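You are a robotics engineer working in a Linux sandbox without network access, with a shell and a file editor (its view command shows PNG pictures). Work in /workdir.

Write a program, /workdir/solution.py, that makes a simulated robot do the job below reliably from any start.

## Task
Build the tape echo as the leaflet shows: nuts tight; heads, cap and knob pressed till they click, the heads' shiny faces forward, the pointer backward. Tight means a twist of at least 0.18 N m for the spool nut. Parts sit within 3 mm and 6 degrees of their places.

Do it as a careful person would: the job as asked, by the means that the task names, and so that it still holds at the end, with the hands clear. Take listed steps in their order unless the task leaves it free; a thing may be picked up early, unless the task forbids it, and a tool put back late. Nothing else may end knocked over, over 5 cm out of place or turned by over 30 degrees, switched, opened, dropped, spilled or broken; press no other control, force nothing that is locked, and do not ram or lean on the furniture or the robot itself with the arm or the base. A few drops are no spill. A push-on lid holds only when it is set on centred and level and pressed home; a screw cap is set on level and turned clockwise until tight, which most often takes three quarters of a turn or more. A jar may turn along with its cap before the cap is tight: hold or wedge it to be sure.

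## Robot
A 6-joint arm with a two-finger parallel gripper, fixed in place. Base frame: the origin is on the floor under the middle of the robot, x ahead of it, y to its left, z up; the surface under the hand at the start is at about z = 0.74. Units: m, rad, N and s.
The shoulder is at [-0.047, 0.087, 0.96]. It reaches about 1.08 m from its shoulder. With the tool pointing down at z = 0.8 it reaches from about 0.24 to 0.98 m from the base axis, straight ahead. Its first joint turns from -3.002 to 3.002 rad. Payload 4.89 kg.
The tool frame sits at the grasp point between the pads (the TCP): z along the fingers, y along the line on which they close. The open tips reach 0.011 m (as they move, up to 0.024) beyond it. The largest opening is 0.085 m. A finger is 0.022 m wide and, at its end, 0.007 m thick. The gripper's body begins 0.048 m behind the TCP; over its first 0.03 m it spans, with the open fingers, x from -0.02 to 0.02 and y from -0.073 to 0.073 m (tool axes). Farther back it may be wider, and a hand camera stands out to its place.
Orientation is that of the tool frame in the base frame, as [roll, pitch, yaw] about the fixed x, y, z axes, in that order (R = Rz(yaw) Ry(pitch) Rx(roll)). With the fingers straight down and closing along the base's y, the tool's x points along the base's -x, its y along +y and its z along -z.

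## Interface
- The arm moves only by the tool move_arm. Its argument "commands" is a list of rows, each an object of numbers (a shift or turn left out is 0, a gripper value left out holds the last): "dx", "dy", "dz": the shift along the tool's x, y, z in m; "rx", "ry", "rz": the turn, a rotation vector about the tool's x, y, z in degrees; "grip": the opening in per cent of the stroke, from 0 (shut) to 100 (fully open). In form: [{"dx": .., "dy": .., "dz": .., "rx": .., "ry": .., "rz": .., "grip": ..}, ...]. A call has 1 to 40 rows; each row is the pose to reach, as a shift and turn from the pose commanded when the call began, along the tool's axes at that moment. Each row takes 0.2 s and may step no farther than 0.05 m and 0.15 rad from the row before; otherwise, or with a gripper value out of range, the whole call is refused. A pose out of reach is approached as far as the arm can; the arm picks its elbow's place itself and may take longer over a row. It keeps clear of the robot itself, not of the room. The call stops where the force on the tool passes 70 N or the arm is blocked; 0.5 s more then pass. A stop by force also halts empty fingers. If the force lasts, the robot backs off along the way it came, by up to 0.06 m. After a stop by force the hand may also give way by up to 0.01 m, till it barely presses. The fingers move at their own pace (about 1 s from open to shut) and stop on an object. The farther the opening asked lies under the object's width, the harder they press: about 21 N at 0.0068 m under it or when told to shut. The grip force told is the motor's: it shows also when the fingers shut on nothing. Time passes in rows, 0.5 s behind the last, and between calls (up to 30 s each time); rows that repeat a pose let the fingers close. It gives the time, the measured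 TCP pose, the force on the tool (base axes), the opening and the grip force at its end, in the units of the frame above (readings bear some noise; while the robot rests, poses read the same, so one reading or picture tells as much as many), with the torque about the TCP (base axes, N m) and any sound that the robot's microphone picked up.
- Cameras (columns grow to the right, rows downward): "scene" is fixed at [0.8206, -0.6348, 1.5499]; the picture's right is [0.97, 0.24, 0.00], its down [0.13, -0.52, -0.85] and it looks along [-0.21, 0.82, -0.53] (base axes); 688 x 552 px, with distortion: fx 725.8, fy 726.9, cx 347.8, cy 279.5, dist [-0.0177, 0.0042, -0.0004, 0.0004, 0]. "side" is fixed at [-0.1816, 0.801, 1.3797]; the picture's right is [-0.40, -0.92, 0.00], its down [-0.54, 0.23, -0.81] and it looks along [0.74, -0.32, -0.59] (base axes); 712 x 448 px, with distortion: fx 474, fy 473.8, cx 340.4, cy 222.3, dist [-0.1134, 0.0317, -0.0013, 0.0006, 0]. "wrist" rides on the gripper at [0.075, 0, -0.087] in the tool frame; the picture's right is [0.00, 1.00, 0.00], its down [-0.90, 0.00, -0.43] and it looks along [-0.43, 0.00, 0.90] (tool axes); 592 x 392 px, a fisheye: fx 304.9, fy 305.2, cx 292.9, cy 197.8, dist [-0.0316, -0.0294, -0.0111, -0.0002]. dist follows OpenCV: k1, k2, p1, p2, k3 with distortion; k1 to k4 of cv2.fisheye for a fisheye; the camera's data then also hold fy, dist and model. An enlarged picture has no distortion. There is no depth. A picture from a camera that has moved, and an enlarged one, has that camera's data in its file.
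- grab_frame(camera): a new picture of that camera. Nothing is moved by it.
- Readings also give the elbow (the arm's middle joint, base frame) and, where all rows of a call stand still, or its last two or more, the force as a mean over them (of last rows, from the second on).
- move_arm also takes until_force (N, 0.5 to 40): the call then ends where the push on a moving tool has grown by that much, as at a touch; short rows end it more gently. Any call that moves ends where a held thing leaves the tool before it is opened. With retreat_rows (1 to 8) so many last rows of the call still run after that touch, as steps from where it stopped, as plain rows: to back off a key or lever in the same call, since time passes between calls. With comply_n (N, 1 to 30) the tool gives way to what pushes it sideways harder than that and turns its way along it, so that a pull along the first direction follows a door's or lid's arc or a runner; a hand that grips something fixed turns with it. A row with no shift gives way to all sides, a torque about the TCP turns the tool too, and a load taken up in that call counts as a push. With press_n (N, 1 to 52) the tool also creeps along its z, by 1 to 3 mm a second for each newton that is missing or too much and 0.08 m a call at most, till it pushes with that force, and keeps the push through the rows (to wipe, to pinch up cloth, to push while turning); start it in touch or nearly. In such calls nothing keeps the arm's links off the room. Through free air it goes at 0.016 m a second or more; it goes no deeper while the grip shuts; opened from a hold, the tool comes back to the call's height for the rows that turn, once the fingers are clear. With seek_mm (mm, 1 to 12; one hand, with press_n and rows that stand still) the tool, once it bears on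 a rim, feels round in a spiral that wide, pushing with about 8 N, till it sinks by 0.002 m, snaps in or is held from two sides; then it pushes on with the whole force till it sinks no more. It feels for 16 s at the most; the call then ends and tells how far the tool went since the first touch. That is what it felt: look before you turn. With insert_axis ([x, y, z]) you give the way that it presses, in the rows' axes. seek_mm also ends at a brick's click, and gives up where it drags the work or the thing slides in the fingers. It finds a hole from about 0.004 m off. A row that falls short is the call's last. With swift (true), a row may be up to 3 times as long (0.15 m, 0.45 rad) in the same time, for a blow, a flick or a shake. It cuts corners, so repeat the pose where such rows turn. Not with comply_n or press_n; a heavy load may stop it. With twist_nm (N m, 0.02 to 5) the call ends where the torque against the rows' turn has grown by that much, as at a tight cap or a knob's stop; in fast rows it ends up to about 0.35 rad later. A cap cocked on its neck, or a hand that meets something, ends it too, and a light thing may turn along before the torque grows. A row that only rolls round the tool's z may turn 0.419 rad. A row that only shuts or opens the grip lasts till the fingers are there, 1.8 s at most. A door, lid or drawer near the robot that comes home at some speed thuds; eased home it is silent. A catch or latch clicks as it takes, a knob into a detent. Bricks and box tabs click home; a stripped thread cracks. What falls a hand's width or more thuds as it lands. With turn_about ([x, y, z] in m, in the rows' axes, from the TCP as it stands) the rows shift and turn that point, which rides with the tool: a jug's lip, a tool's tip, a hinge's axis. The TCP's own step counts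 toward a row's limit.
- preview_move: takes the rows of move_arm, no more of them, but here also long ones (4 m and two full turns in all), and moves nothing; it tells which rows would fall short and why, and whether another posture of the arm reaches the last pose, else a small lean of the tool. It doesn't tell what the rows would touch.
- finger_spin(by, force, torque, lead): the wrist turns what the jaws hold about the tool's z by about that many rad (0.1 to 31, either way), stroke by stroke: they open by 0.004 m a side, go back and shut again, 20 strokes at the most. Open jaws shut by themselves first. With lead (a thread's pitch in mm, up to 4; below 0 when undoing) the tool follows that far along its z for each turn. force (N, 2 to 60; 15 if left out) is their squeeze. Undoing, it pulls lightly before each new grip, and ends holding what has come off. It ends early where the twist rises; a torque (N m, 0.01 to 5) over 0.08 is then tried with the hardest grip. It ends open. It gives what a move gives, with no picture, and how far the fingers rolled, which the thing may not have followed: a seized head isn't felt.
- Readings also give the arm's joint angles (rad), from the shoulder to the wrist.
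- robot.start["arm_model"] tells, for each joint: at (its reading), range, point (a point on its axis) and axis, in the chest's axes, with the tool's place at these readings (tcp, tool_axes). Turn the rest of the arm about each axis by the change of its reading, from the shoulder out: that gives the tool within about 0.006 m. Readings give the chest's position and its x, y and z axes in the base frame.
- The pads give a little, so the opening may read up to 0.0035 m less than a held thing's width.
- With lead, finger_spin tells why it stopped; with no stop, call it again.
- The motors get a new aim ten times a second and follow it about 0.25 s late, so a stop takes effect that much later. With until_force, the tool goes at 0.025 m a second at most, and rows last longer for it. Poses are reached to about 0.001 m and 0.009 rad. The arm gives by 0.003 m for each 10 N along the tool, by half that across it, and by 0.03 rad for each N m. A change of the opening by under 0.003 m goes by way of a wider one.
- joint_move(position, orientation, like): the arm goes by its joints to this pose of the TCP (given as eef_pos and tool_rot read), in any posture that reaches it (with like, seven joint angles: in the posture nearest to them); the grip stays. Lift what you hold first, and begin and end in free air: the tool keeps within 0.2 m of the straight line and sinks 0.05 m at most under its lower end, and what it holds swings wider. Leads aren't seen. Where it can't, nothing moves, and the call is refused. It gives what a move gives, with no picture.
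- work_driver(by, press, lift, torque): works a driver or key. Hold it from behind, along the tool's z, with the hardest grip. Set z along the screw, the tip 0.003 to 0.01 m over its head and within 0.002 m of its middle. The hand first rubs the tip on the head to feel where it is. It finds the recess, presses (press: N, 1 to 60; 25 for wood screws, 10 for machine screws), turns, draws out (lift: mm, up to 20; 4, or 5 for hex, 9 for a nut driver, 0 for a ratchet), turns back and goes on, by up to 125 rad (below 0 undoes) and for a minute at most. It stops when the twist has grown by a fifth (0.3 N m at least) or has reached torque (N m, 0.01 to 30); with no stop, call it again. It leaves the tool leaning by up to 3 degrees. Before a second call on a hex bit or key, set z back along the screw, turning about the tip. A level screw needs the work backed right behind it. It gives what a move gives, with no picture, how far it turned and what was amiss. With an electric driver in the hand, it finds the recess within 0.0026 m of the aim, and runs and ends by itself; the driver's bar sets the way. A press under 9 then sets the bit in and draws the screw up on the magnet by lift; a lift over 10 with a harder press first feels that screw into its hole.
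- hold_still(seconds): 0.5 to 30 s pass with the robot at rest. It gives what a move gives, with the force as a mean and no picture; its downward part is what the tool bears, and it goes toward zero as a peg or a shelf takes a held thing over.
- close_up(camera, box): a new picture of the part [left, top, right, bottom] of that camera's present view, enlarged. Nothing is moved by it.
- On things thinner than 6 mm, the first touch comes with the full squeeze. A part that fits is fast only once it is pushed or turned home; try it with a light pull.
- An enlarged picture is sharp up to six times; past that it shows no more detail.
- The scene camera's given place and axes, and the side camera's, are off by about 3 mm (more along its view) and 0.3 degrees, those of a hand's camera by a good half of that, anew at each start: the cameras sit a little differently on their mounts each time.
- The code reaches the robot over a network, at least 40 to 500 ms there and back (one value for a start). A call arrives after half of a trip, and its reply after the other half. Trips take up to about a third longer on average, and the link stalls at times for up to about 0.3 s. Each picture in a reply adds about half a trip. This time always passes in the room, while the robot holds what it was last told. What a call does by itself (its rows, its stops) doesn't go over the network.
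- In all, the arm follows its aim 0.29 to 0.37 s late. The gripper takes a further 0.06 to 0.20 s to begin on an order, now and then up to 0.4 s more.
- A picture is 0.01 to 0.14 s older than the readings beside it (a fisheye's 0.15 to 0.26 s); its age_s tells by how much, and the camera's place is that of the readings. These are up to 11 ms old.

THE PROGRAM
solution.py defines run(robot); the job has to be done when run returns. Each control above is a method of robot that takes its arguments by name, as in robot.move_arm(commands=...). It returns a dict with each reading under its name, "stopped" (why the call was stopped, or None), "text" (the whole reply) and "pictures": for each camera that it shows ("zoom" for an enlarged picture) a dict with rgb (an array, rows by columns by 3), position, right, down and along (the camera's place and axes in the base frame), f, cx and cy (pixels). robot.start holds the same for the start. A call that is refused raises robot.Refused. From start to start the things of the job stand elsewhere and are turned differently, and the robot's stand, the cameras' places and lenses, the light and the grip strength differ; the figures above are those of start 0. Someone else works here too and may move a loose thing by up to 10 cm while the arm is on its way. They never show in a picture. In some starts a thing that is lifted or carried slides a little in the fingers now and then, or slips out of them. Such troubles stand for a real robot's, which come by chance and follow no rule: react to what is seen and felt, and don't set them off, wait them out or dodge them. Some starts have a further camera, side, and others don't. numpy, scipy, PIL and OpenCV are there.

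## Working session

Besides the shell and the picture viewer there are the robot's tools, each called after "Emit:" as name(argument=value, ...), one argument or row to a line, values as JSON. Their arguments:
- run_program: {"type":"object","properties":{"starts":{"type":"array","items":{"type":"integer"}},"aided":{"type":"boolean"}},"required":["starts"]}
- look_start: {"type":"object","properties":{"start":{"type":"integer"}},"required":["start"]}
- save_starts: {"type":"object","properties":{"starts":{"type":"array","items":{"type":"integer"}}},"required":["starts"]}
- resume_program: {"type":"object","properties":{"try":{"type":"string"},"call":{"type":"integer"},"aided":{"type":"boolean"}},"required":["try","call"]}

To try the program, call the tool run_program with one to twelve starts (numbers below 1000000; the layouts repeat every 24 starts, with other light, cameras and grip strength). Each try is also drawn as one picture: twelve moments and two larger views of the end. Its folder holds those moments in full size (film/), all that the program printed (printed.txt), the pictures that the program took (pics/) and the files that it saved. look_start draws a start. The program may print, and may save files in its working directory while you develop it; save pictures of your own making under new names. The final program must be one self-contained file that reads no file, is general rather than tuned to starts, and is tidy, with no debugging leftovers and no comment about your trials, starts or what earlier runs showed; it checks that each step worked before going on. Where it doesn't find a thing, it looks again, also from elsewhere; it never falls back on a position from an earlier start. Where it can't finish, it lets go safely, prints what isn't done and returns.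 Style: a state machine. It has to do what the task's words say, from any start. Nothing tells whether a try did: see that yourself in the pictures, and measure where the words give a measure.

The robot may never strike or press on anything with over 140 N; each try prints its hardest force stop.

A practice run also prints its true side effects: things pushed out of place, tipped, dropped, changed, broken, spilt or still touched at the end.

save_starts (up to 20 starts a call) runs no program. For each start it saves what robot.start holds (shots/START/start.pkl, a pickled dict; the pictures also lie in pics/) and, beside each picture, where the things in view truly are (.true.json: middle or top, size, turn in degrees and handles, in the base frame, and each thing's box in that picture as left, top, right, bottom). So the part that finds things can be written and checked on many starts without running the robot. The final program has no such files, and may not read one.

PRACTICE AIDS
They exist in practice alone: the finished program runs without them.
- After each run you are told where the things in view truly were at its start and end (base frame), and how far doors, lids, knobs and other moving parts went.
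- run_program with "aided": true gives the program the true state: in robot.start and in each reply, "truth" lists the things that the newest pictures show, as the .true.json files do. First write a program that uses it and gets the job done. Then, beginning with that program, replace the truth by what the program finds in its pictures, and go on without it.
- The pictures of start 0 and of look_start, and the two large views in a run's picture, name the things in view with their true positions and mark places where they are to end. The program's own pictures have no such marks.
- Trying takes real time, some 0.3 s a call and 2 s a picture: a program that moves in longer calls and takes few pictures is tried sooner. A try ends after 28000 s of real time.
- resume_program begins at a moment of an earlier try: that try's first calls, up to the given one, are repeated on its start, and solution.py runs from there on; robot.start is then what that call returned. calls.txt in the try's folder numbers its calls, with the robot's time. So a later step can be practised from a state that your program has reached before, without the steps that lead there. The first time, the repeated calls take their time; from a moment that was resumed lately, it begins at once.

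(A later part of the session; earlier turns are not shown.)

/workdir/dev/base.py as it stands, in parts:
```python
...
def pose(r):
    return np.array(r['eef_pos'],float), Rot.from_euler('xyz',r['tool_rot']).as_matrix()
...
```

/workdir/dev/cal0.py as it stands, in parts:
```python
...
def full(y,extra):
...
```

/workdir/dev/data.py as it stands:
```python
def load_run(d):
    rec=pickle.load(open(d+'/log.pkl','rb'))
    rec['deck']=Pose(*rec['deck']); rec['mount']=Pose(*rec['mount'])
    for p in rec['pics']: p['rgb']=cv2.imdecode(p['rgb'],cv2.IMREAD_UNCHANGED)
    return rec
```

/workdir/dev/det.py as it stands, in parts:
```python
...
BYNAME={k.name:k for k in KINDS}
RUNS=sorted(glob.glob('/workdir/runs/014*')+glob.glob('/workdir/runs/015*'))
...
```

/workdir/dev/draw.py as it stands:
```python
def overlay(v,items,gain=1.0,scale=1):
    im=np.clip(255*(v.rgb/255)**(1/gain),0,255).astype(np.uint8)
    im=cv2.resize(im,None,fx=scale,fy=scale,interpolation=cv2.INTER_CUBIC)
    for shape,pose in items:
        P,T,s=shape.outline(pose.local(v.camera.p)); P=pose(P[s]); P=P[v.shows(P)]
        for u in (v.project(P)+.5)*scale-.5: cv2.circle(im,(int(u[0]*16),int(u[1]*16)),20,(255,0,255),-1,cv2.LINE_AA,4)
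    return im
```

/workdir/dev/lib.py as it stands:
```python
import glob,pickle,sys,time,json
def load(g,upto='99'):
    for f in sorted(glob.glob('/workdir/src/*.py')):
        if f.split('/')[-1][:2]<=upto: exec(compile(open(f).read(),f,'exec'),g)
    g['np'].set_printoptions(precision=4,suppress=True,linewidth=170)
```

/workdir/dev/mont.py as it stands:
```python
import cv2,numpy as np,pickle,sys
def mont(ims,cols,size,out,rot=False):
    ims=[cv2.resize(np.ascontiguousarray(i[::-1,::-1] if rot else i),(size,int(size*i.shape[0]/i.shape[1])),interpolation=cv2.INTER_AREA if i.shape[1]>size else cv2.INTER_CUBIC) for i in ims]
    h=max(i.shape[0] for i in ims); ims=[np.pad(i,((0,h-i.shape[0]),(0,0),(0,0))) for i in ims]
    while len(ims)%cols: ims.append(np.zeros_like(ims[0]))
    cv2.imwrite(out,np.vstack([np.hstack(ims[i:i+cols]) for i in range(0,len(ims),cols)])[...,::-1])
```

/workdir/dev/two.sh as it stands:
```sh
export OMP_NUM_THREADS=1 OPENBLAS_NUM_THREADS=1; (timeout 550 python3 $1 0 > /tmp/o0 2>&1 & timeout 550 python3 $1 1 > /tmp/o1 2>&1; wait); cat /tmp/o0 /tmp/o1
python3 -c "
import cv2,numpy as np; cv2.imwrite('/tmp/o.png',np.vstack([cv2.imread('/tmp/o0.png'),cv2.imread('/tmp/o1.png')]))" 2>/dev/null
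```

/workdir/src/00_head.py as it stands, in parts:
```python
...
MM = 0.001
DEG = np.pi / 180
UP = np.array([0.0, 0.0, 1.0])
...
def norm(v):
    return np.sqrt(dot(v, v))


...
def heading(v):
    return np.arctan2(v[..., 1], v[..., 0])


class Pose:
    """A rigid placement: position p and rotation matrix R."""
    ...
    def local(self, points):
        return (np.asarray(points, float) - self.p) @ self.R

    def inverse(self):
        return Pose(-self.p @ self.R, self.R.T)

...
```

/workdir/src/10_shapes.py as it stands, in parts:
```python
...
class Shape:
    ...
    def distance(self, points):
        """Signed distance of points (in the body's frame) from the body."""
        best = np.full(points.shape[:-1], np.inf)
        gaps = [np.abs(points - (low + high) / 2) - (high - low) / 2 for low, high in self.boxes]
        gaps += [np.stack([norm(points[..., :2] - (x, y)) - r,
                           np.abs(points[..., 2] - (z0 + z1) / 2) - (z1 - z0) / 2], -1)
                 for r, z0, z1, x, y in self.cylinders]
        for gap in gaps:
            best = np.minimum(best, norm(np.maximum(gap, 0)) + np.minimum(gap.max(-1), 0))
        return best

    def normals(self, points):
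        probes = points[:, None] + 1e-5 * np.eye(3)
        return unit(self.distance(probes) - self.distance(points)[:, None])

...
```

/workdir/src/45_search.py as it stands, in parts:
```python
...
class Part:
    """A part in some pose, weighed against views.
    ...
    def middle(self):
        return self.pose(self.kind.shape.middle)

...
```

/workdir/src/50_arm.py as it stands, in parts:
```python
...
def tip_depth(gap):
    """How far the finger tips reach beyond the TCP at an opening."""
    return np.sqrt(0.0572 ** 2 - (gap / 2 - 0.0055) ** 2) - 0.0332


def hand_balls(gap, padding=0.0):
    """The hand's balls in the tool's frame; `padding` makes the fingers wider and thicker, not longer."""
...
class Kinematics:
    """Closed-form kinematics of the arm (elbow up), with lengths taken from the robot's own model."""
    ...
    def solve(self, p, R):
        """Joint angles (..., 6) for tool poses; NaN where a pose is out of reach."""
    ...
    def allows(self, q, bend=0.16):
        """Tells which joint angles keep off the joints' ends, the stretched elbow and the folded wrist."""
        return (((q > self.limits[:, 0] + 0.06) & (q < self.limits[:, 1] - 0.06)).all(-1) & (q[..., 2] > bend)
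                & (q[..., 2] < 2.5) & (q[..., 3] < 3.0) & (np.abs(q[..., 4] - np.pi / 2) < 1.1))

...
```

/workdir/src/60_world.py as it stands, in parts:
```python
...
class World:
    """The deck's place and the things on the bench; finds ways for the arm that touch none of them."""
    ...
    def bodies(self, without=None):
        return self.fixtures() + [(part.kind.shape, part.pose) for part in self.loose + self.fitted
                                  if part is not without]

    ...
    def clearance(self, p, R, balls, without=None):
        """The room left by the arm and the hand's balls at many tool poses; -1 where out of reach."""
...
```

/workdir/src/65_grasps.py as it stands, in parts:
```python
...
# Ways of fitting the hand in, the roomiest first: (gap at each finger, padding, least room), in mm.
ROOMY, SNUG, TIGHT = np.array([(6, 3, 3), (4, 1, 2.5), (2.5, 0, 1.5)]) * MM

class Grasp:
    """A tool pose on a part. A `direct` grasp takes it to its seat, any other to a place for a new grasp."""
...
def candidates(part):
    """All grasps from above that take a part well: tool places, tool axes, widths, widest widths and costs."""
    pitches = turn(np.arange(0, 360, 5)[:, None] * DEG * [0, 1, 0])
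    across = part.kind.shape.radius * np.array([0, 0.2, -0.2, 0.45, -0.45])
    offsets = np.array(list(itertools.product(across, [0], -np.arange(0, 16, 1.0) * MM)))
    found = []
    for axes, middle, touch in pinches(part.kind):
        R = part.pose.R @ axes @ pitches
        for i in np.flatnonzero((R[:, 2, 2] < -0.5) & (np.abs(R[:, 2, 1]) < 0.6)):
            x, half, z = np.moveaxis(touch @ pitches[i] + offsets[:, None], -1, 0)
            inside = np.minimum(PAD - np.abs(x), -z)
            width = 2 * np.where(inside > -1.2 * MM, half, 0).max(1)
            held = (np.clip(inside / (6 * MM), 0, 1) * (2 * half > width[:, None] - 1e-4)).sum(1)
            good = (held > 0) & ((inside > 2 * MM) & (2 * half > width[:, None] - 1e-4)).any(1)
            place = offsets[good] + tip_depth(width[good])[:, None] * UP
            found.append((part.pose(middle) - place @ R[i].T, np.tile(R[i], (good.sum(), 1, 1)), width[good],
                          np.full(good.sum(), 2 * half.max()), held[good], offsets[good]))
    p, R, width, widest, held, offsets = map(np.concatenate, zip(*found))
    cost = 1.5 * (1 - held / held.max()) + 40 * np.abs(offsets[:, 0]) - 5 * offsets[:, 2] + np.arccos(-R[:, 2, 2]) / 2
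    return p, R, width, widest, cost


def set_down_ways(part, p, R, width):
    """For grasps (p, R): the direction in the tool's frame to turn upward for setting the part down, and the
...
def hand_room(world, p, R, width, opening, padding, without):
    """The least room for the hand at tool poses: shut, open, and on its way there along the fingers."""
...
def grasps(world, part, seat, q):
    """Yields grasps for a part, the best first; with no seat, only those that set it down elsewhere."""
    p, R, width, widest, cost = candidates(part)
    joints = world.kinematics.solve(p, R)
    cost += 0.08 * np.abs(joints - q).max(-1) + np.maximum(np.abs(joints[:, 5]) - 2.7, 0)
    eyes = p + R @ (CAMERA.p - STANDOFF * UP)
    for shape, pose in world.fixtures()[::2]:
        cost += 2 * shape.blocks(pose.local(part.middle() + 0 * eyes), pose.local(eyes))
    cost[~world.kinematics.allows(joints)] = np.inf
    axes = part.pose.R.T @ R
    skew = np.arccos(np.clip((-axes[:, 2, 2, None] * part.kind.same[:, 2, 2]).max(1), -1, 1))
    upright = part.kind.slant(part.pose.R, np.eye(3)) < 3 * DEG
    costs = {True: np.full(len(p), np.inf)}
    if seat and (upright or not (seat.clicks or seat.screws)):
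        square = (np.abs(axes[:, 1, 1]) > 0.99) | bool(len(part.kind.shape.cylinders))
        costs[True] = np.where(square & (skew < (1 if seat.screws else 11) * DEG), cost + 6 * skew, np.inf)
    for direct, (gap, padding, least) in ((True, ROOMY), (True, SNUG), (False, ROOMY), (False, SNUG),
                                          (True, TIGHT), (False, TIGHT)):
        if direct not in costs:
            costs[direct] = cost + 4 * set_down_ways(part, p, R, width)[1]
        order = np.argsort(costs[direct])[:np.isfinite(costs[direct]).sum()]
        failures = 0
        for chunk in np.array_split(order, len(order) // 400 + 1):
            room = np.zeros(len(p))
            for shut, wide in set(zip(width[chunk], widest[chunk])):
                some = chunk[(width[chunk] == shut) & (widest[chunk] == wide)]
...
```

```bash
cd /workdir && python3 - <<'E'
import re
s=open('src/65_grasps.py').read()
s=s.replace("""    cost = 1.5 * (1 - held / held.max()) + 40 * np.abs(offsets[:, 0]) - 5 * offsets[:, 2] + np.arccos(-R[:, 2, 2]) / 2
""","""    lean = np.arccos(np.minimum(-R[:, 2, 2], 1))
    cost = 1.5 * (1 - held / held.max()) + 150 * np.abs(offsets[:, 0]) - 5 * offsets[:, 2] + lean / 2
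""")
open('src/65_grasps.py','w').write(s)
E
sh dev/two.sh dev/plan_test.py
```

```text
/workdir/dev/plan_test.py:18: RuntimeWarning: invalid value encountered in arccos
  out.append(f'{part.kind.name} tilt {part.pose.tilt()/DEG:.0f}: direct {g.direct} tool tilt {np.arccos(-g.tool.R[2,2])/DEG:.0f} camup {g.tool.R[2,0]:.2f} skew {np.arccos(abs(g.hold.R[2,2]))/DEG:.0f} tip {tip.round(1)} gap {gap:.1f}')
0 max plan time 23.4
     erase head tilt 27: direct False tool tilt 18 camup -0.11 skew 15 tip [-0.   1.   6.4] gap 6.0 -> [  30. -160.  -62.] slant 0 camup 0.26
     record head tilt 0: direct True tool tilt 10 camup -0.17 skew 10 tip [2.9 0.  6.7] gap 6.0
     play head tilt 0: direct True tool tilt 5 camup -0.09 skew 5 tip [-0.5 -0.   4.3] gap 6.0
     capstan sleeve tilt 0: direct False tool tilt 40 camup 0.64 skew 40 tip [-2.4  4.2 11.7] gap 6.0 -> [420. -80. -62.] slant 0 camup 0.64
     spool nut tilt 0: direct False tool tilt 25 camup -0.42 skew 25 tip [ 5.8 -1.   8.7] gap 6.0 -> [-210.   60.  -50.] slant 0 camup -0.42
2 max plan time 4.3
     record head tilt 0: direct True tool tilt 10 camup 0.17 skew 10 tip [-7.7 -0.   8.9] gap 6.0
     play head tilt 0: direct True tool tilt 10 camup -0.17 skew 10 tip [-0.  -0.  10.2] gap 6.0
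     head cover tilt 7: direct True tool tilt 2 camup 0.03 skew 5 tip [ 0.8 -0.  15. ] gap 6.0
     guide roller tilt 0: direct True tool tilt 0 camup 0.00 skew 0 tip [ 2.1 -1.8  7.5] gap 6.0
     guide roller tilt 0: direct True tool tilt 10 camup 0.17 skew 10 tip [4.1 4.9 8.6] gap 4.0
     capstan sleeve tilt 90: direct False tool tilt 20 camup -0.34 skew 70 tip [0. 0. 9.] gap 6.0 -> [ 207. -163.  -42.] slant 25 camup 0.71
     roller cap tilt 0: direct True tool tilt 0 camup 0.00 skew 0 tip [-3.7 -3.1  3.8] gap 6.0
     speed knob tilt 90: direct False tool tilt 10 camup 0.00 skew 90 tip [ 1.  -5.9 16.5] gap 8.2 -> [274.  17. -43.] slant 30 camup 0.87
1 max plan time 5.2
     guide roller tilt 0: direct True tool tilt 0 camup 0.00 skew nan tip [-2.1 -1.8  7.5] gap 6.0
     guide roller tilt 0: direct True tool tilt 5 camup -0.09 skew 5 tip [0.1 0.  7.5] gap 6.0
     guide roller tilt 0: direct True tool tilt 10 camup -0.17 skew 10 tip [1.9 2.2 8. ] gap 6.0
     roller cap tilt 90: direct False tool tilt 15 camup -0.26 skew 75 tip [-2.2 -0.  10.2] gap 6.0 -> [422.  -1. -58.] slant 25 camup 0.77
     full spool tilt 19: direct False tool tilt 6 camup -0.04 skew 20 tip [0.6 0.3 4.6] gap 6.0 -> [-210.   39.  -47.] slant 5 camup -0.26
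15 max plan time 3.2
     play head tilt 90: direct False tool tilt 25 camup -0.42 skew 65 tip [ 0.  -0.9  9.8] gap 6.0 -> [-297.   20.  -47.] slant 15 camup 0.77
     pinch roller tilt 0: direct True tool tilt 10 camup -0.17 skew 10 tip [3.  2.5 5.7] gap 6.0
     roller cap tilt 0: direct True tool tilt 5 camup -0.09 skew 5 tip [0.1 0.  4.8] gap 6.0
     spool nut tilt 0: direct True tool tilt 0 camup -0.00 skew 0 tip [-1.4 -2.5  3. ] gap 6.0
23 max plan time 5.9
     erase head tilt 0: direct False tool tilt 0 camup 0.00 skew 0 tip [-0.   0.   3.2] gap 6.0 -> [  60. -160.  -62.] slant 0 camup 0.00
     play head tilt 0: direct True tool tilt 10 camup -0.17 skew 10 tip [7.2 0.  5.9] gap 6.0
     guide roller tilt 0: direct True tool tilt 0 camup -0.00 skew nan tip [-4.8 -4.   8.5] gap 6.0
     capstan sleeve tilt 0: direct False tool tilt 20 camup -0.34 skew 20 tip [-0.   0.3  8.1] gap 6.0 -> [180. -40. -50.] slant 0 camup -0.34
     pinch roller tilt 0: direct False tool tilt 20 camup -0.34 skew 20 tip [0. 0. 8.] gap 6.0 -> [210. -40. -50.] slant 0 camup -0.34
     spool nut tilt 29: direct False tool tilt 40 camup -0.60 skew 65 tip [ 3.4 -1.2 11.4] gap 2.5 -> [211. -42. -48.] slant 20 camup -0.71
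     speed knob tilt 0: direct True tool tilt 5 camup -0.09 skew 5 tip [-0.3  0.2  5. ] gap 8.2
6 max plan time 5.2
     play head tilt 0: direct True tool tilt 0 camup -0.00 skew 0 tip [7.8 0.  3.3] gap 6.0
     head cover tilt 7: direct False tool tilt 20 camup 0.33 skew 25 tip [ 4.6 -0.  14. ] gap 6.0 -> [-210. -200.  -62.] slant 0 camup 0.42
     guide roller tilt 0: direct False tool tilt 20 camup 0.34 skew 20 tip [4.8 4.  9.7] gap 4.0 -> [210.   0. -50.] slant 0 camup 0.34
     guide roller tilt 90: direct False tool tilt 30 camup 0.50 skew 60 tip [-0.9  0.   8. ] gap 6.0 -> [ 237. -160.  -58.] slant 20 camup -0.64
     roller cap tilt 0: direct True tool tilt 0 camup -0.00 skew 0 tip [-3.7 -3.1  3.8] gap 6.0
     empty spool tilt 0: direct True tool tilt 5 camup -0.09 skew 5 tip [ 0.2 -0.1  4.5] gap 6.0
/workdir/dev/plan_test.py:18: RuntimeWarning: invalid value encountered in arccos
  out.append(f'{part.kind.name} tilt {part.pose.tilt()/DEG:.0f}: direct {g.direct} tool tilt {np.arccos(-g.tool.R[2,2])/DEG:.0f} camup {g.tool.R[2,0]:.2f} skew {np.arccos(abs(g.hold.R[2,2]))/DEG:.0f} tip {tip.round(1)} gap {gap:.1f}')
14 max plan time 5.7
     erase head tilt 0: direct False tool tilt 5 camup -0.09 skew 5 tip [0.  0.5 4.3] gap 6.0 -> [-180. -160.  -62.] slant 0 camup -0.09
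     guide roller tilt 0: direct False tool tilt 15 camup -0.26 skew 15 tip [ 2.1 -1.7  9.2] gap 6.0 -> [ 330. -160.  -62.] slant 0 camup -0.26
     guide roller tilt 0: direct True tool tilt 0 camup 0.00 skew 0 tip [-4.8 -4.   8.5] gap 6.0
     NO GRASP capstan sleeve
     speed knob tilt 32: direct False tool tilt 23 camup -0.37 skew 10 tip [-0.6  0.3  5.1] gap 8.2 -> [210. -40. -50.] slant 0 camup 0.17
20 max plan time 1.7
     erase head tilt 0: direct True tool tilt 5 camup -0.09 skew 5 tip [ 7.4 -0.   4.6] gap 6.0
     record head tilt 90: direct False tool tilt 20 camup -0.34 skew 70 tip [ 0.  -0.  10.3] gap 6.0 -> [ -94. -179.  -58.] slant 20 camup 0.77
     guide roller tilt 90: direct False tool tilt 35 camup -0.57 skew 55 tip [ 0.  -0.   8.5] gap 6.0 -> [182.  60. -47.] slant 15 camup 0.64
     pinch roller tilt 0: direct True tool tilt 0 camup 0.00 skew nan tip [-1.2  3.3  4. ] gap 6.0
     full spool tilt 0: direct True tool tilt 10 camup -0.17 skew 10 tip [ 0.2 -0.   5.5] gap 6.0
12 max plan time 39.9
     record head tilt 90: direct False tool tilt 10 camup -0.17 skew 80 tip [-1.4 -0.  17.9] gap 6.0 -> [-416.    0.  -59.] slant 20 camup 0.87
     guide roller tilt 0: direct False tool tilt 20 camup -0.34 skew 20 tip [0.1 0.3 7.6] gap 2.5 -> [210. -20. -50.] slant 0 camup -0.34
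     guide roller tilt 90: direct False tool tilt 14 camup -0.17 skew 80 tip [-2.  -0.4 14.5] gap 6.0 -> [302.  -2. -46.] slant 20 camup 0.87
17 max plan time 3.8
     record head tilt 90: direct False tool tilt 15 camup -0.26 skew 75 tip [ 3.  -0.  17.5] gap 4.0 -> [-387. -159.  -59.] slant 20 camup 0.82
     guide roller tilt 0: direct True tool tilt 10 camup -0.17 skew 10 tip [ 0.2 -0.   7.5] gap 6.0
     pinch roller tilt 0: direct False tool tilt 15 camup -0.26 skew 15 tip [0.3 0.  7. ] gap 6.0 -> [210.  20. -50.] slant 0 camup -0.26
     spool nut tilt 0: direct True tool tilt 0 camup -0.00 skew 0 tip [ 4.9 -4.1  3. ] gap 6.0
5 max plan time 3.8
     NO GRASP record head
     pinch roller tilt 39: direct False tool tilt 9 camup -0.11 skew 45 tip [ 5.9  4.9 11.4] gap 6.0 -> [300.  40. -50.] slant 0 camup -0.71
     full spool tilt 17: direct False tool tilt 6 camup 0.02 skew 15 tip [-0.  -0.   6.5] gap 6.0 -> [-300.   40.  -50.] slant 0 camup -0.26
9 max plan time 4.8
     erase head tip 3.3
     record head tip 3.3
     play head tilt 0: direct True tool tilt 0 camup -0.00 skew nan tip [7.8 0.  3.3] gap 4.0
     head cover tip 15.0
     guide roller tilt 0: direct False tool tilt 20 camup -0.34 skew 20 tip [0.  0.3 7.6] gap 6.0 -> [  60. -160.  -62.] slant 0 camup -0.34
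     guide roller tip 7.5
     guide roller tip 7.5
     guide roller tilt 90: direct False tool tilt 20 camup -0.34 skew 70 tip [-1.  -0.  11.1] gap 6.0 -> [ 152. -161.  -59.] slant 15 camup 0.82
     guide roller tip 7.5
     capstan sleeve tilt 0: direct True tool tilt 5 camup -0.09 skew 5 tip [0.3 0.1 5. ] gap 6.0
     pinch roller tip 4.0
     roller cap tip 3.8
     full spool tip 4.5
     empty spool tip 4.5
     spool nut tip 4.0
     spool nut tip 4.0
     speed knob tip 5.0
```

```bash
cd /workdir && cat > dev/plan1.py <<'E'
exec(open('/workdir/dev/det.py').read())
def world_of(n):
    d=[d for d in RUNS if d.endswith('start%d'%n)][0]
    rec=pickle.load(open(d+'/log.pkl','rb')); deck=Pose(*rec['deck'])
    start=pickle.load(open(f'/workdir/shots/{n}/start.pkl','rb'))
    kin=Kinematics(start); world=World(kin,deck); world.loose=[Part(BYNAME[k],Pose(p,R)) for k,p,R in pickle.load(open(f'/tmp/found{n}.pkl','rb'))]
    q=kin.solve(np.array(start['eef_pos']),Rotation.from_euler('xyz',start['tool_rot']).as_matrix())
    return world,q
E
cat > /tmp/t.py <<'E'
exec(open('/workdir/dev/plan1.py').read())
for n,kind in ((5,RECORD),(14,SLEEVE),(23,NUT)):
    world,q=world_of(n)
    print(n,'base',(world.deck.local(world.kinematics.base)/MM).round())
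    for p in world.loose: print('  ',p.kind.name,(world.deck.local(p.middle())/MM).round(),round(p.pose.tilt()/DEG),round(heading(world.deck.R.T@p.pose.R[:,0])/DEG),'r',norm((p.middle()-world.kinematics.base)[:2]).round(3))
    part=max([p for p in world.loose if p.kind is kind],key=lambda p:norm(p.middle()-world.kinematics.base))
    p,R,width,widest,cost=candidates(part)
    j=world.kinematics.solve(p,R); ok=world.kinematics.allows(j); print(len(p),'finite',np.isfinite(j).all(1).sum(),'allowed',ok.sum())
    tilt=np.arccos(np.minimum(1,-R[:,2,2]))/DEG
    print('tilts allowed',np.unique(tilt[ok].round()))
    fl=set_down_ways(part,p,R,width)[1]; print('setdown',np.isfinite(fl[ok]).sum())
    for w in np.unique(width):
        i=np.flatnonzero(ok&(width==w))
        if not len(i): continue
        for gap,pad,least in (ROOMY,SNUG,TIGHT):
            r=hand_room(world,p[i],R[i],w,widest[i].max()+2*gap,pad,part); print('  w',w,'gap',gap,'max room',r.max().round(4),'good',(r>least).sum(),'with setdown',((r>least)&np.isfinite(fl[i])).sum())
E
python3 /tmp/t.py
```

```text
5 base [ -26. -743.  160.]
   empty spool [ 212. -136.  -56.] 0 46 r 0.652
   full spool [-381.  107.  -47.] 17 46 r 0.921
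   head cover [-269.   -6.  -36.] 0 180 r 0.777
   guide roller [418.  -6. -53.] 0 45 r 0.861
   guide roller [307.  45. -41.] 0 46 r 0.856
   spool nut [  81. -183.  -56.] 0 45 r 0.571
   pinch roller [328. 114. -46.] 39 36 r 0.928
   capstan sleeve [391.  61. -53.] 0 45 r 0.906
   guide roller [285. -16. -41.] 0 44 r 0.791
   record head [-268.  164.  -52.] 0 -92 r 0.939
   spool nut [-290. -105.  -44.] 0 44 r 0.691
   erase head [-366.  -31.  -39.] 0 92 r 0.789
   speed knob [ 272. -159.  -53.] 0 -84 r 0.656
   play head [  34. -135.  -51.] 0 81 r 0.611
   roller cap [287. -89. -44.] 0 45 r 0.725
7680 finite 3392 allowed 2456
tilts allowed [ 5. 10. 15. 20. 25. 30. 35. 40. 45. 50. 55.]
setdown 1610
  w 0.017899999999999992 gap 0.006 max room -0.0566 good 0 with setdown 0
  w 0.017899999999999992 gap 0.004 max room -0.0566 good 0 with setdown 0
  w 0.017899999999999992 gap 0.0025 max room -0.0566 good 0 with setdown 0
  w 0.017899999999999996 gap 0.006 max room -0.0561 good 0 with setdown 0
  w 0.017899999999999996 gap 0.004 max room -0.0561 good 0 with setdown 0
  w 0.017899999999999996 gap 0.0025 max room -0.0561 good 0 with setdown 0
  w 0.021999999999999995 gap 0.006 max room -0.0037 good 0 with setdown 0
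  w 0.021999999999999995 gap 0.004 max room -0.0037 good 0 with setdown 0
  w 0.021999999999999995 gap 0.0025 max room -0.0031 good 0 with setdown 0
  w 0.022 gap 0.006 max room -0.0003 good 0 with setdown 0
  w 0.022 gap 0.004 max room 0.0007 good 0 with setdown 0
  w 0.022 gap 0.0025 max room 0.0012 good 0 with setdown 0
  w 0.022000000000000002 gap 0.006 max room -0.0003 good 0 with setdown 0
  w 0.022000000000000002 gap 0.004 max room 0.0007 good 0 with setdown 0
  w 0.022000000000000002 gap 0.0025 max room 0.0012 good 0 with setdown 0
  w 0.022000000000000006 gap 0.006 max room -0.0329 good 0 with setdown 0
  w 0.022000000000000006 gap 0.004 max room -0.0309 good 0 with setdown 0
  w 0.022000000000000006 gap 0.0025 max room -0.0299 good 0 with setdown 0
14 base [-178. -793.  159.]
   empty spool [196.  23. -44.] 0 46 r 0.897
   guide roller [388. -19. -53.] 0 45 r 0.959
   guide roller [ -33. -121.  -54.] 0 44 r 0.687
   head cover [-348.  -75.  -41.] 7 105 r 0.737
   full spool [-186.   11.  -44.] 0 44 r 0.803
   record head [ -11. -164.  -52.] 0 77 r 0.651
   erase head [-313.  142.  -51.] 0 6 r 0.944
   pinch roller [ 410. -112.  -54.] 0 45 r 0.9
   play head [-259.  -12.  -40.] 0 47 r 0.784
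   guide roller [208. -80. -42.] 0 44 r 0.811
   spool nut [-336.   65.  -44.] 0 45 r 0.872
   speed knob [ 257. -117.  -47.] 32 103 r 0.804
   capstan sleeve [379.  90. -52.] 10 47 r 1.044
   spool nut [342. -80. -44.] 0 45 r 0.882
   roller cap [ 114. -133.  -56.] 0 45 r 0.721
69092 finite 6482 allowed 4554
tilts allowed [29. 31. 32. 33. 34. 36. 37. 39. 40. 42. 44. 45. 47. 48. 49. 50. 52. 53. 54. 55. 56. 58. 60.]
setdown 2102
  w 0.015999999999999997 gap 0.006 max room -0.0018 good 0 with setdown 0
  w 0.015999999999999997 gap 0.004 max room -0.0018 good 0 with setdown 0
  w 0.015999999999999997 gap 0.0025 max room -0.0009 good 0 with setdown 0
  w 0.016 gap 0.006 max room -0.0009 good 0 with setdown 0
  w 0.016 gap 0.004 max room -0.0007 good 0 with setdown 0
  w 0.016 gap 0.0025 max room -0.0001 good 0 with setdown 0
23 base [-178. -792.  158.]
   empty spool [ 319. -233.  -56.] 0 45 r 0.748
   head cover [-302.   55.  -36.] 0 146 r 0.856
   erase head [  30. -134.  -52.] 0 23 r 0.69
   play head [ -25. -137.  -51.] 0 -147 r 0.673
   guide roller [ 272. -151.  -54.] 0 44 r 0.783
   spool nut [-282. -216.  -56.] 0 46 r 0.586
   guide roller [ 221. -155.  -54.] 0 44 r 0.751
   capstan sleeve [167.  86. -41.] 0 45 r 0.943
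   record head [-325.  -73.  -39.] 0 -130 r 0.733
   pinch roller [316.  81. -42.] 0 45 r 1.003
   speed knob [277.  16. -41.] 0 -86 r 0.927
   full spool [-193.   -1.  -43.] 0 45 r 0.791
   guide roller [ 143. -120.  -53.] 0 44 r 0.745
   spool nut [382.  92. -53.] 29 49 r 1.046
   roller cap [367. -86. -44.] 0 45 r 0.892
65372 finite 4384 allowed 3358
tilts allowed [30. 34. 35. 36. 39. 40. 43. 44. 47. 48. 49. 52. 53. 54. 56. 57. 59.]
setdown 872
  w 0.026 gap 0.006 max room -0.0004 good 0 with setdown 0
  w 0.026 gap 0.004 max room 0.001 good 0 with setdown 0
  w 0.026 gap 0.0025 max room 0.0014 good 0 with setdown 0
  w 0.026000000000000002 gap 0.006 max room -0.0 good 0 with setdown 0
  w 0.026000000000000002 gap 0.004 max room 0.001 good 0 with setdown 0
  w 0.026000000000000002 gap 0.0025 max room 0.0015 good 2 with setdown 2
  w 0.02600000000000001 gap 0.006 max room -0.0096 good 0 with setdown 0
  w 0.02600000000000001 gap 0.004 max room -0.0076 good 0 with setdown 0
  w 0.02600000000000001 gap 0.0025 max room -0.0066 good 0 with setdown 0
```

```bash
cd /workdir && python3 - <<'E'
import pickle,json,glob
d=pickle.load(open('dev/decks.pkl','rb')); print(type(d), list(d.items())[:2] if isinstance(d,dict) else d[:2])
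for n in range(24):
    T={}
    for f in glob.glob(f'shots/{n}/pics/*.true.json'):
        for t in json.load(open(f))['things']: T.setdefault((t['name'],tuple(t['centre'])),t)
    print(n,len(T),[(t['name'],t['tilt'],t['yaw']) for t in T.values() if t['tilt']>2], [t for t in T.values() if 'deck' in t['name']] if n==0 else '')
E
cat dev/decks.py | head -50
```

```text
<class 'dict'> [(0, (array([0.6045763 , 0.50558135, 0.80200072]), -0.7853981633974483)), (1, (array([0.56922096, 0.54093669, 0.80200363]), -0.7853981633974483))]
0 15 [('head cover', 7, 128.0), ('full spool', 19, -151.0), ('erase head', 27, 100.0)] []
1 16 [('full spool', 19, 25.0), ('roller cap', 87, 31.0)] 
2 15 [('head cover', 7, 81.0), ('capstan sleeve', 90, -47.0), ('speed knob', 96, -145.0)] 
3 15 [('head cover', 7, -108.0)] 
4 15 [] 
5 16 [('pinch roller', 41, -69.0), ('full spool', 19, 170.0)] 
6 15 [('head cover', 8, 93.0), ('guide roller', 90, 137.0)] 
7 15 [] 
8 16 [('head cover', 7, 38.0), ('guide roller', 90, -33.0)] 
9 15 [('guide roller', 90, -74.0)] 
10 15 [('head cover', 7, -46.0), ('pinch roller', 41, 106.0)] 
11 15 [('head cover', 7, 2.0)] 
12 15 [('guide roller', 90, 25.0), ('record head', 90, 76.0)] 
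13 15 [('head cover', 7, -47.0), ('pinch roller', 31, 23.0)] 
14 15 [('head cover', 7, 60.0), ('speed knob', 32, 47.0)] 
15 16 [('head cover', 7, 4.0), ('play head', 90, -130.0)] 
16 16 [] 
17 15 [('head cover', 7, 148.0), ('record head', 90, -156.0)] 
18 15 [('head cover', 7, -47.0), ('pinch roller', 33, -103.0)] 
19 15 [('head cover', 7, -16.0), ('record head', 90, -46.0)] 
20 16 [('guide roller', 90, 87.0), ('record head', 90, -91.0)] 
21 15 [('head cover', 7, -21.0), ('empty spool', 16, 44.0), ('play head', 90, 139.0)] 
22 16 [('speed knob', 31, -154.0)] 
23 16 [('spool nut', 30, 6.0)] 
import sys;sys.path.insert(0,'/workdir/dev')
from lib import *; load(globals(),'20'); exec(open('/workdir/dev/draw.py').read())
from mont import mont
def frame(x,y,w,h,z=0): return [(x-w/2,y-h/2,z),(x+w/2,y-h/2,z),(x+w/2,y+h/2,z),(x-w/2,y+h/2,z),(x-w/2,y-h/2,z)]
DECK=Shape(rings=[(17,5,-78,46),(17,5,78,46)],lines=[frame(0,0,264,174)]+[frame(x,-50,22,26) for x in(-48,-18,12)],step=4)
def undist(p):
    K=np.array([[p['f'],0,p['cx']-.5],[0,p['fy'],p['cy']-.5],[0,0,1]]); K2=K.copy(); K2[1,1]=p['f']
    q=dict(p); q['rgb']=cv2.undistort(p['rgb'],K,np.array(p['dist']),None,K2); return q
def ortho(v,ps,xr,yr,z,res):
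    x,y=np.meshgrid(np.arange(xr[0],xr[1],res),np.arange(yr[1],yr[0],-res))
    return v.colours(ps(np.stack([x,y,0*x+z],-1)*MM))
def find(v):
    r,g,b=np.moveaxis(v.tone,-1,0); spots=[]
    for m in (r-g>.5,(g-b>.55)&(r-g<.35)&(r>g-.05),(g-r>.25)&(g-b>.1)):
        n,_,st,c=cv2.connectedComponentsWithStats(m.astype('u1')); spots.append(v.on_level(c[1:][st[1:,4]>10],.802))
    best=(0,None)
    for a,c in itertools.product(spots[0],spots[2]):
        if abs(norm(c-a)-.06)<.012 and len(spots[1]) and norm(spots[1]-(a+c)/2).min()<.01:
            R=spin(heading(c-a)); ps=Pose((a+c)/2+R@[.018,.05,0],R)
            ps=fit(DECK,ps,[v],np.array([12,10,8,6,4,3,2,2])*MM,np.array([0,0,1e3,1e3,1e3,0])); s=support(DECK,ps,[v],1.2*MM)
            if s>best[0]: best=(s,ps)
    return best
if __name__=='__main__':
    out={};acc=[];pts=[]
    for s in range(24):
        d=pickle.load(open(f'/workdir/shots/{s}/start.pkl','rb')); v=View(undist(d['pictures']['scene']),Pose()); sc,ps=find(v)
        if ps is None: print(s,'none'); continue
        a=round(heading(ps.R[:,0])/DEG/45)*45; o=(spin(-a*DEG)@ps.p); print(s,round(sc,2),round(heading(ps.R[:,0])/DEG,1),o[:2].round(3),end=' | ')
        o[0]=.02+round((o[0]-.02)/.05)*.05; o[1]=.035+round((o[1]-.035)/.05)*.05; out[s]=(spin(a*DEG)@o,a*DEG)
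        acc.append(ortho(v,ps,(-750,750),(-520,380),-62,1))
        for t in json.load(open(f'/workdir/shots/{s}/pics/000_scene.true.json'))['things']: pts.append(Pose(out[s][0],spin(a*DEG)).local(t['centre']))
    pickle.dump(out,open('/workdir/dev/decks.pkl','wb'))
    im=np.median(acc,0).astype('u1').copy()
    for k in range(-700,701,100): cv2.line(im,(750+k,0),(750+k,900),(0,0,255) if k else (255,0,255),1); cv2.line(im,(0,380-k),(1500,380-k),(0,0,255) if k else (255,0,255),1)
    for p in pts: cv2.circle(im,(int(750+p[0]*1000),int(380-p[1]*1000)),3,(255,255,0),-1)
    mont([im],1,1500,'/workdir/pics/a.png'); print(np.min(pts,0),np.max(pts,0))
```

```bash
cd /workdir && cat > dev/why.py <<'E'
exec(open('/workdir/dev/layouts.py').read())
def why(world,part,way=TIGHT):
    p,R,width,widest,cost=candidates(part)
    j=world.kinematics.solve(p,R); ok=np.flatnonzero(world.kinematics.allows(j)); print('at',(world.deck.local(part.middle())/MM).round(1),len(p),len(ok))
    r=np.full(len(p),-1.)
    for w in np.unique(width.round(5)):
        i=ok[np.abs(width[ok]-w)<1e-5]
        if len(i): r[i]=hand_room(world,p[i],R[i],w,widest[i].max()+2*way[0],way[1],part)
    fl=set_down_ways(part,p,R,width)[1]
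    for i in np.argsort(-r)[:8]:
        worst=(1,)
        for gap,back in ((width[i],0),(widest[i]+2*way[0],0),(widest[i]+2*way[0],.015),(widest[i]+2*way[0],.05)):
            b=hand_balls(gap,way[1]); c=p[i]-back*R[i][:,2]+b[:,:3]@R[i].T
            for k,(shape,pose) in enumerate(world.bodies(part)):
                d=shape.distance(pose.local(c))-b[:,3]
                if d.min()<worst[0]: worst=(d.min(),k,(b[d.argmin()]/MM).round(),(world.deck.local(c[d.argmin()])/MM).round(),back)
        g=Grasp(Pose(p[i],R[i]),part,width[i],0,False)
        print('room %.1f'%(r[i]/MM),'z',(world.deck.R.T@R[i][:,2]).round(2),'xup %.2f'%R[i][2,0],'tip',(g.hold.inverse()(UP*tip_depth(g.width))/MM).round(1),'flop %.0f'%(fl[i]/DEG),worst[1:])
if __name__=='__main__':
  for n,k in ((14,SLEEVE),(5,RECORD),(23,NUT)):
    world,q,start=layout(n)
    why(world,max([p for p in world.loose if p.kind is k],key=lambda p:norm(p.middle()-world.kinematics.base)))
E
OMP_NUM_THREADS=1 python3 dev/why.py
```

```text
at [380.3  89.2 -53. ] 91934 5935
room 0.9 z [ 0.13  0.56 -0.82] xup 0.57 tip [-5.3 -0.  18.8] flop 0 (0, array([-10., -14.,  23.,   1.]), array([365.,  89., -48.]), 0)
room 0.9 z [ 0.31  0.48 -0.82] xup -0.57 tip [-5.   1.8 18.8] flop 0 (0, array([10., 14., 23.,  1.]), array([366.,  94., -48.]), 0)
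room 0.9 z [ 0.22  0.53 -0.82] xup 0.57 tip [-5.2  0.9 18.8] flop 0 (0, array([-10., -14.,  23.,   1.]), array([366.,  92., -48.]), 0)
room 0.9 z [ 0.39  0.42 -0.82] xup -0.57 tip [-4.6  2.7 18.8] flop 0 (0, array([10., 14., 23.,  1.]), array([367.,  97., -48.]), 0)
room 0.9 z [ 0.13  0.56 -0.82] xup -0.57 tip [-5.3  0.  18.8] flop 0 (0, array([10., 14., 23.,  1.]), array([365.,  89., -48.]), 0)
room 0.9 z [ 0.22  0.53 -0.82] xup -0.57 tip [-5.2  0.9 18.8] flop 0 (0, array([10., 14., 23.,  1.]), array([366.,  92., -48.]), 0)
room 0.9 z [ 0.63  0.32 -0.71] xup 0.71 tip [-4.5  5.4 16.1] flop 0 (0, array([-10., -17.,  23.,   1.]), array([372., 104., -52.]), 0)
room 0.9 z [ 0.63  0.32 -0.71] xup -0.71 tip [-4.5  5.4 16.1] flop 0 (0, array([10., 17., 23.,  1.]), array([372., 104., -52.]), 0)
at [-268.   163.9  -51.5] 12532 4672
room 6.7 z [ 0.04  0.57 -0.82] xup 0.57 tip [ 5.3 -0.  12.6] flop 0 (0, array([-10.,  12.,  23.,   1.]), array([-257.,  149.,  -54.]), 0)
room 6.5 z [ 0.04  0.64 -0.77] xup 0.64 tip [ 0.9 -0.  16. ] flop 0 (2, array([  0.,  46., -43.,  13.]), array([-225.,  117.,    5.]), 0)
room 5.9 z [ 0.04  0.64 -0.77] xup 0.64 tip [-1.4 -0.  17.9] flop 0 (2, array([  0.,  46., -43.,  13.]), array([-224.,  120.,    7.]), 0)
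room 5.7 z [ 0.04  0.57 -0.82] xup 0.57 tip [ 4.6 -0.  11.6] flop 0 (0, array([-10.,  12.,  23.,   1.]), array([-257.,  150.,  -55.]), 0)
room 5.6 z [ 0.04  0.64 -0.77] xup 0.64 tip [ 0.1  0.  15.1] flop 0 (2, array([  0.,  46., -43.,  13.]), array([-225.,  118.,    4.]), 0)
room 5.6 z [ 0.03  0.5  -0.87] xup -0.50 tip [ 7.7  0.  11.6] flop 0 (2, array([  0., -46., -43.,  13.]), array([-224.,  120.,    7.]), 0)
room 5.6 z [ 0.03  0.5  -0.87] xup 0.50 tip [ 7.7 -0.  11.6] flop 0 (2, array([  0.,  46., -43.,  13.]), array([-224.,  120.,    7.]), 0)
room 5.6 z [ 0.04  0.57 -0.82] xup 0.57 tip [ 2.9 -0.  14.3] flop 0 (2, array([  0.,  46., -43.,  13.]), array([-224.,  120.,    7.]), 0)
at [381.7  92.  -53. ] 76794 3879
room 4.2 z [ 0.53  0.35 -0.77] xup -0.59 tip [ 3.7 -2.1 15.1] flop 20 (0, array([ 10., -22.,  22.,   1.]), array([388.,  71., -57.]), 0)
room 4.2 z [ 0.53  0.35 -0.77] xup 0.59 tip [ 3.7 -2.1 15.1] flop 10 (0, array([-10.,  22.,  22.,   1.]), array([388.,  71., -57.]), 0)
room 4.2 z [ 0.59  0.36 -0.72] xup 0.66 tip [ 3.  -1.7 15.4] flop 15 (0, array([-10.,  22.,  22.,   1.]), array([388.,  71., -57.]), 0)
room 4.1 z [ 0.59  0.36 -0.72] xup -0.66 tip [ 3.  -1.7 15.4] flop 25 (17, array([ 85.,   0., -98.,  25.]), array([254.,  42., -15.]), 0)
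room 3.7 z [ 0.33  0.45 -0.83] xup 0.48 tip [ 4.4 -1.6 14.9] flop 0 (0, array([-10.,  22.,  22.,   1.]), array([390.,  72., -57.]), 0)
room 3.7 z [ 0.33  0.45 -0.83] xup -0.48 tip [ 4.4 -1.6 14.9] flop 10 (0, array([ 10., -22.,  22.,   1.]), array([390.,  72., -57.]), 0)
room 3.3 z [ 0.53  0.35 -0.77] xup -0.59 tip [ 4.6 -2.7 14.5] flop 20 (0, array([ 10., -22.,  22.,   1.]), array([388.,  72., -58.]), 0)
room 3.3 z [ 0.53  0.35 -0.77] xup 0.59 tip [ 4.6 -2.7 14.5] flop 10 (0, array([-10.,  22.,  22.,   1.]), array([388.,  72., -58.]), 0)
```

```bash
cd /workdir && python3 - <<'E'
s=open('/workdir/src/10_shapes.py').read()
old=s[s.index("        best = np.full(points.shape[:-1], np.inf)"):s.index("    def normals")]
new='''        px, py, pz = axes = np.moveaxis(points, -1, 0).copy()

        def beyond(value, low, high):
            return np.maximum(low - value, value - high)

        solids = [list(map(beyond, axes, low, high)) for low, high in self.boxes]
        solids += [[np.hypot(px - x, py - y) - r, beyond(pz, z0, z1)] for r, z0, z1, x, y in self.cylinders]
        return functools.reduce(np.minimum, (np.sqrt(sum(np.maximum(gap, 0) ** 2 for gap in gaps))
                                             + np.minimum(functools.reduce(np.maximum, gaps), 0) for gaps in solids))

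'''
s=s.replace(old,new)
open('/workdir/src/10_shapes.py','w').write(s)
s=open('/workdir/src/60_world.py').read()
old=s[s.index("            local = pose.local(points[near])"):s.index("        return gaps.reshape")]
new='''            if len(near):
                gaps[near] = np.minimum(gaps[near], shape.distance(pose.local(points[near])) - radii[near])
'''
s=s.replace(old,new)
open('/workdir/src/60_world.py','w').write(s)
s=open('/workdir/src/65_grasps.py').read()
s=s.replace("(R[:, 2, 2] < -0.5) &","(R[:, 2, 2] < -0.35) &")
s=s.replace("np.abs(offsets[:, 0]) - 5 * offsets[:, 2] + lean / 2","np.abs(offsets[:, 0]) - 5 * offsets[:, 2] + lean / 3 + lean ** 2 / 2")
s=s.replace("(2.5, 0, 1.5)]) * MM","(2.5, 0, 1.5), (2.5, 0, 0.3)]) * MM").replace("ROOMY, SNUG, TIGHT =","ROOMY, SNUG, TIGHT, GRAZING =")
s=s.replace("""    p, R, width, widest, cost = candidates(part)
    joints""","""    found = candidates(part)
    rough = hand_balls(found[2].min())
    possible = world.clearance(*found[:2], rough[(rough[:, 3] > 0.03) | (rough[:, 2] > 0.018)][::2], part) > -MM
    if not possible.any():
        return
    p, R, width, widest, cost = (values[possible] for values in found)
    joints""")
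s=s.replace("    cost[~world.kinematics.allows(joints)] = np.inf\n","")
s=s.replace("(True, TIGHT), (False, TIGHT)):","(True, TIGHT), (False, TIGHT), (False, GRAZING)):")
open('/workdir/src/65_grasps.py','w').write(s)
E
sh dev/two.sh dev/plan_test.py
```

```text
0 plan time max 2.0 sum 19
     erase head 27: i tool 22 skew 15 tip [0 1 7] gap 6 -> [  30 -160] slant 0 tool 15
     spool nut 0: i tool 20 skew 20 tip [-1  0  8] gap 6 -> [-210   60] slant 0 tool 20
2 plan time max 3.4 sum 21
     guide roller 0: D tool 10 skew 10 tip [-2  9 13] gap 6
     capstan sleeve 90: i tool 25 skew 65 tip [0 1 8] gap 6 -> [ 208 -162] slant 20 tool 45
     speed knob 90: i tool 30 skew 60 tip [0 0 6] gap 8 -> [300  -4] slant 25 tool 35
4 plan time max 1.6 sum 14
     play head 0: i tool 10 skew 10 tip [ 0 -1  5] gap 6 -> [-120 -160] slant 0 tool 10
6 plan time max 2.6 sum 19
     head cover 8: i tool 20 skew 25 tip [ 5  0 14] gap 6 -> [-210 -200] slant 0 tool 25
     guide roller 0: i tool 25 skew 25 tip [ 8  1 14] gap 6 -> [210   0] slant 0 tool 25
     guide roller 90: i tool 30 skew 60 tip [0 1 8] gap 6 -> [ 242 -181] slant 15 tool 45
8 plan time max 2.1 sum 18
     guide roller 90: i tool 40 skew 50 tip [0 1 9] gap 6 -> [ 271 -160] slant 10 tool 40
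     spool nut 0: i tool 20 skew 20 tip [ 0 10  8] gap 6 -> [210  40] slant 0 tool 20
10 plan time max 2.0 sum 19
     pinch roller 41: i tool 13 skew 30 tip [0 0 9] gap 6 -> [420 -60] slant 0 tool 30
     spool nut 0: i tool 5 skew 5 tip [0 0 5] gap 6 -> [-300   60] slant 0 tool 5
     spool nut 0: i tool 5 skew 5 tip [0 0 5] gap 6 -> [240  40] slant 0 tool 5
12 plan time max 4.1 sum 22
     record head 90: i tool 55 skew 35 tip [ 0 10  8] gap 6 -> [-420   -1] slant 5 tool 30
     guide roller 0: i tool 30 skew 30 tip [ 0  0 14] gap 4 -> [210 -20] slant 0 tool 30
     guide roller 90: i tool 31 skew 60 tip [0 3 7] gap 6 -> [301  -3] slant 20 tool 40
14 plan time max 3.3 sum 29
     erase head 0: i tool 5 skew 5 tip [0 0 5] gap 6 -> [-180 -160] slant 0 tool 5
     guide roller 0: i tool 15 skew 15 tip [-3  2  8] gap 6 -> [ 330 -160] slant 0 tool 15
     capstan sleeve 0: i tool 45 skew 45 tip [-5  6 15] gap 3 -> [ 330 -160] slant 0 tool 45
     speed knob 32: i tool 15 skew 25 tip [0 0 8] gap 8 -> [ 240 -160] slant 0 tool 25
16 plan time max 3.8 sum 26
     play head 0: i tool 15 skew 15 tip [ 0 -1 15] gap 6 -> [-210   40] slant 0 tool 15
18 plan time max 2.3 sum 21
     empty spool 0: i tool 15 skew 15 tip [0 0 6] gap 6 -> [240  40] slant 0 tool 15
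20 plan time max 1.7 sum 16
     record head 90: i tool 20 skew 70 tip [ 0  0 10] gap 6 -> [ -94 -179] slant 20 tool 50
     guide roller 90: i tool 35 skew 55 tip [0 2 7] gap 6 -> [179  40] slant 10 tool 45
22 plan time max 1.7 sum 17
     speed knob 31: i tool 11 skew 25 tip [-1  0  8] gap 8 -> [300 -40] slant 0 tool 25
1 plan time max 2.5 sum 19
     roller cap 90: i tool 10 skew 80 tip [ 0 -2 11] gap 6 -> [302  -1] slant 25 tool 55
     full spool 19: i tool 7 skew 20 tip [0 0 8] gap 6 -> [-210   40] slant 0 tool 20
3 plan time max 2.1 sum 19
     spool nut 0: i tool 15 skew 15 tip [0 0 7] gap 6 -> [-210   40] slant 0 tool 15
5 plan time max 1.5 sum 19
     record head 0: i tool 35 skew 35 tip [ 1  0 12] gap 6 -> [-150 -160] slant 0 tool 35
     pinch roller 41: i tool 4 skew 45 tip [ 1 -2 10] gap 6 -> [300  39] slant 5 tool 40
     full spool 19: i tool 2 skew 20 tip [0 0 8] gap 6 -> [-300   40] slant 0 tool 20
7 plan time max 1.6 sum 17
     erase head 0: i tool 15 skew 15 tip [ 0 -1  7] gap 6 -> [-120 -160] slant 0 tool 15
     record head 0: i tool 30 skew 30 tip [ 0  4 12] gap 6 -> [-420   20] slant 0 tool 30
     pinch roller 0: i tool 25 skew 25 tip [0 1 9] gap 6 -> [ 270 -160] slant 0 tool 25
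9 plan time max 2.2 sum 18
     guide roller 0: i tool 20 skew 20 tip [0 0 8] gap 6 -> [  60 -160] slant 0 tool 20
     guide roller 90: i tool 20 skew 70 tip [ 0 -1 11] gap 6 -> [ 152 -161] slant 15 tool 55
11 plan time max 2.0 sum 18
13 plan time max 2.4 sum 19
     erase head 0: i tool 0 skew 0 tip [0 0 4] gap 6 -> [-210  -40] slant 0 tool 0
     pinch roller 31: i tool 4 skew 35 tip [-1  0 10] gap 6 -> [300 -20] slant 0 tool 35
15 plan time max 2.8 sum 22
     play head 90: i tool 25 skew 65 tip [ 0  2 11] gap 6 -> [-418    0] slant 10 tool 55
17 plan time max 2.2 sum 23
     record head 90: i tool 0 skew 90 tip [ 0  3 10] gap 4 -> [-385 -160] slant 30 tool 60
     pinch roller 0: i tool 15 skew 15 tip [0 0 7] gap 6 -> [210  20] slant 0 tool 15
19 plan time max 2.2 sum 26
     record head 90: i tool 30 skew 60 tip [ 0  1 18] gap 6 -> [-240 -160] slant 0 tool 60
     guide roller 0: i tool 25 skew 25 tip [ 4 -7 14] gap 6 -> [300 -40] slant 0 tool 25
     full spool 0: i tool 20 skew 20 tip [0 0 8] gap 6 -> [-300  -40] slant 0 tool 20
     spool nut 0: i tool 30 skew 30 tip [ 0 -1 10] gap 6 -> [210 -40] slant 0 tool 30
21 plan time max 2.9 sum 21
     record head 0: D tool 10 skew 10 tip [11  0 13] gap 4
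     play head 90: i tool 35 skew 55 tip [ 0  6 11] gap 6 -> [-302 -161] slant 10 tool 45
     empty spool 16: i tool 16 skew 30 tip [-1  0  9] gap 6 -> [300 -40] slant 0 tool 30
23 plan time max 1.8 sum 18
     pinch roller 0: i tool 20 skew 20 tip [0 0 8] gap 6 -> [210 -40] slant 0 tool 20
     spool nut 30: i tool 34 skew 55 tip [ 4 -2 15] gap 4 -> [210 -40] slant 0 tool 55
```

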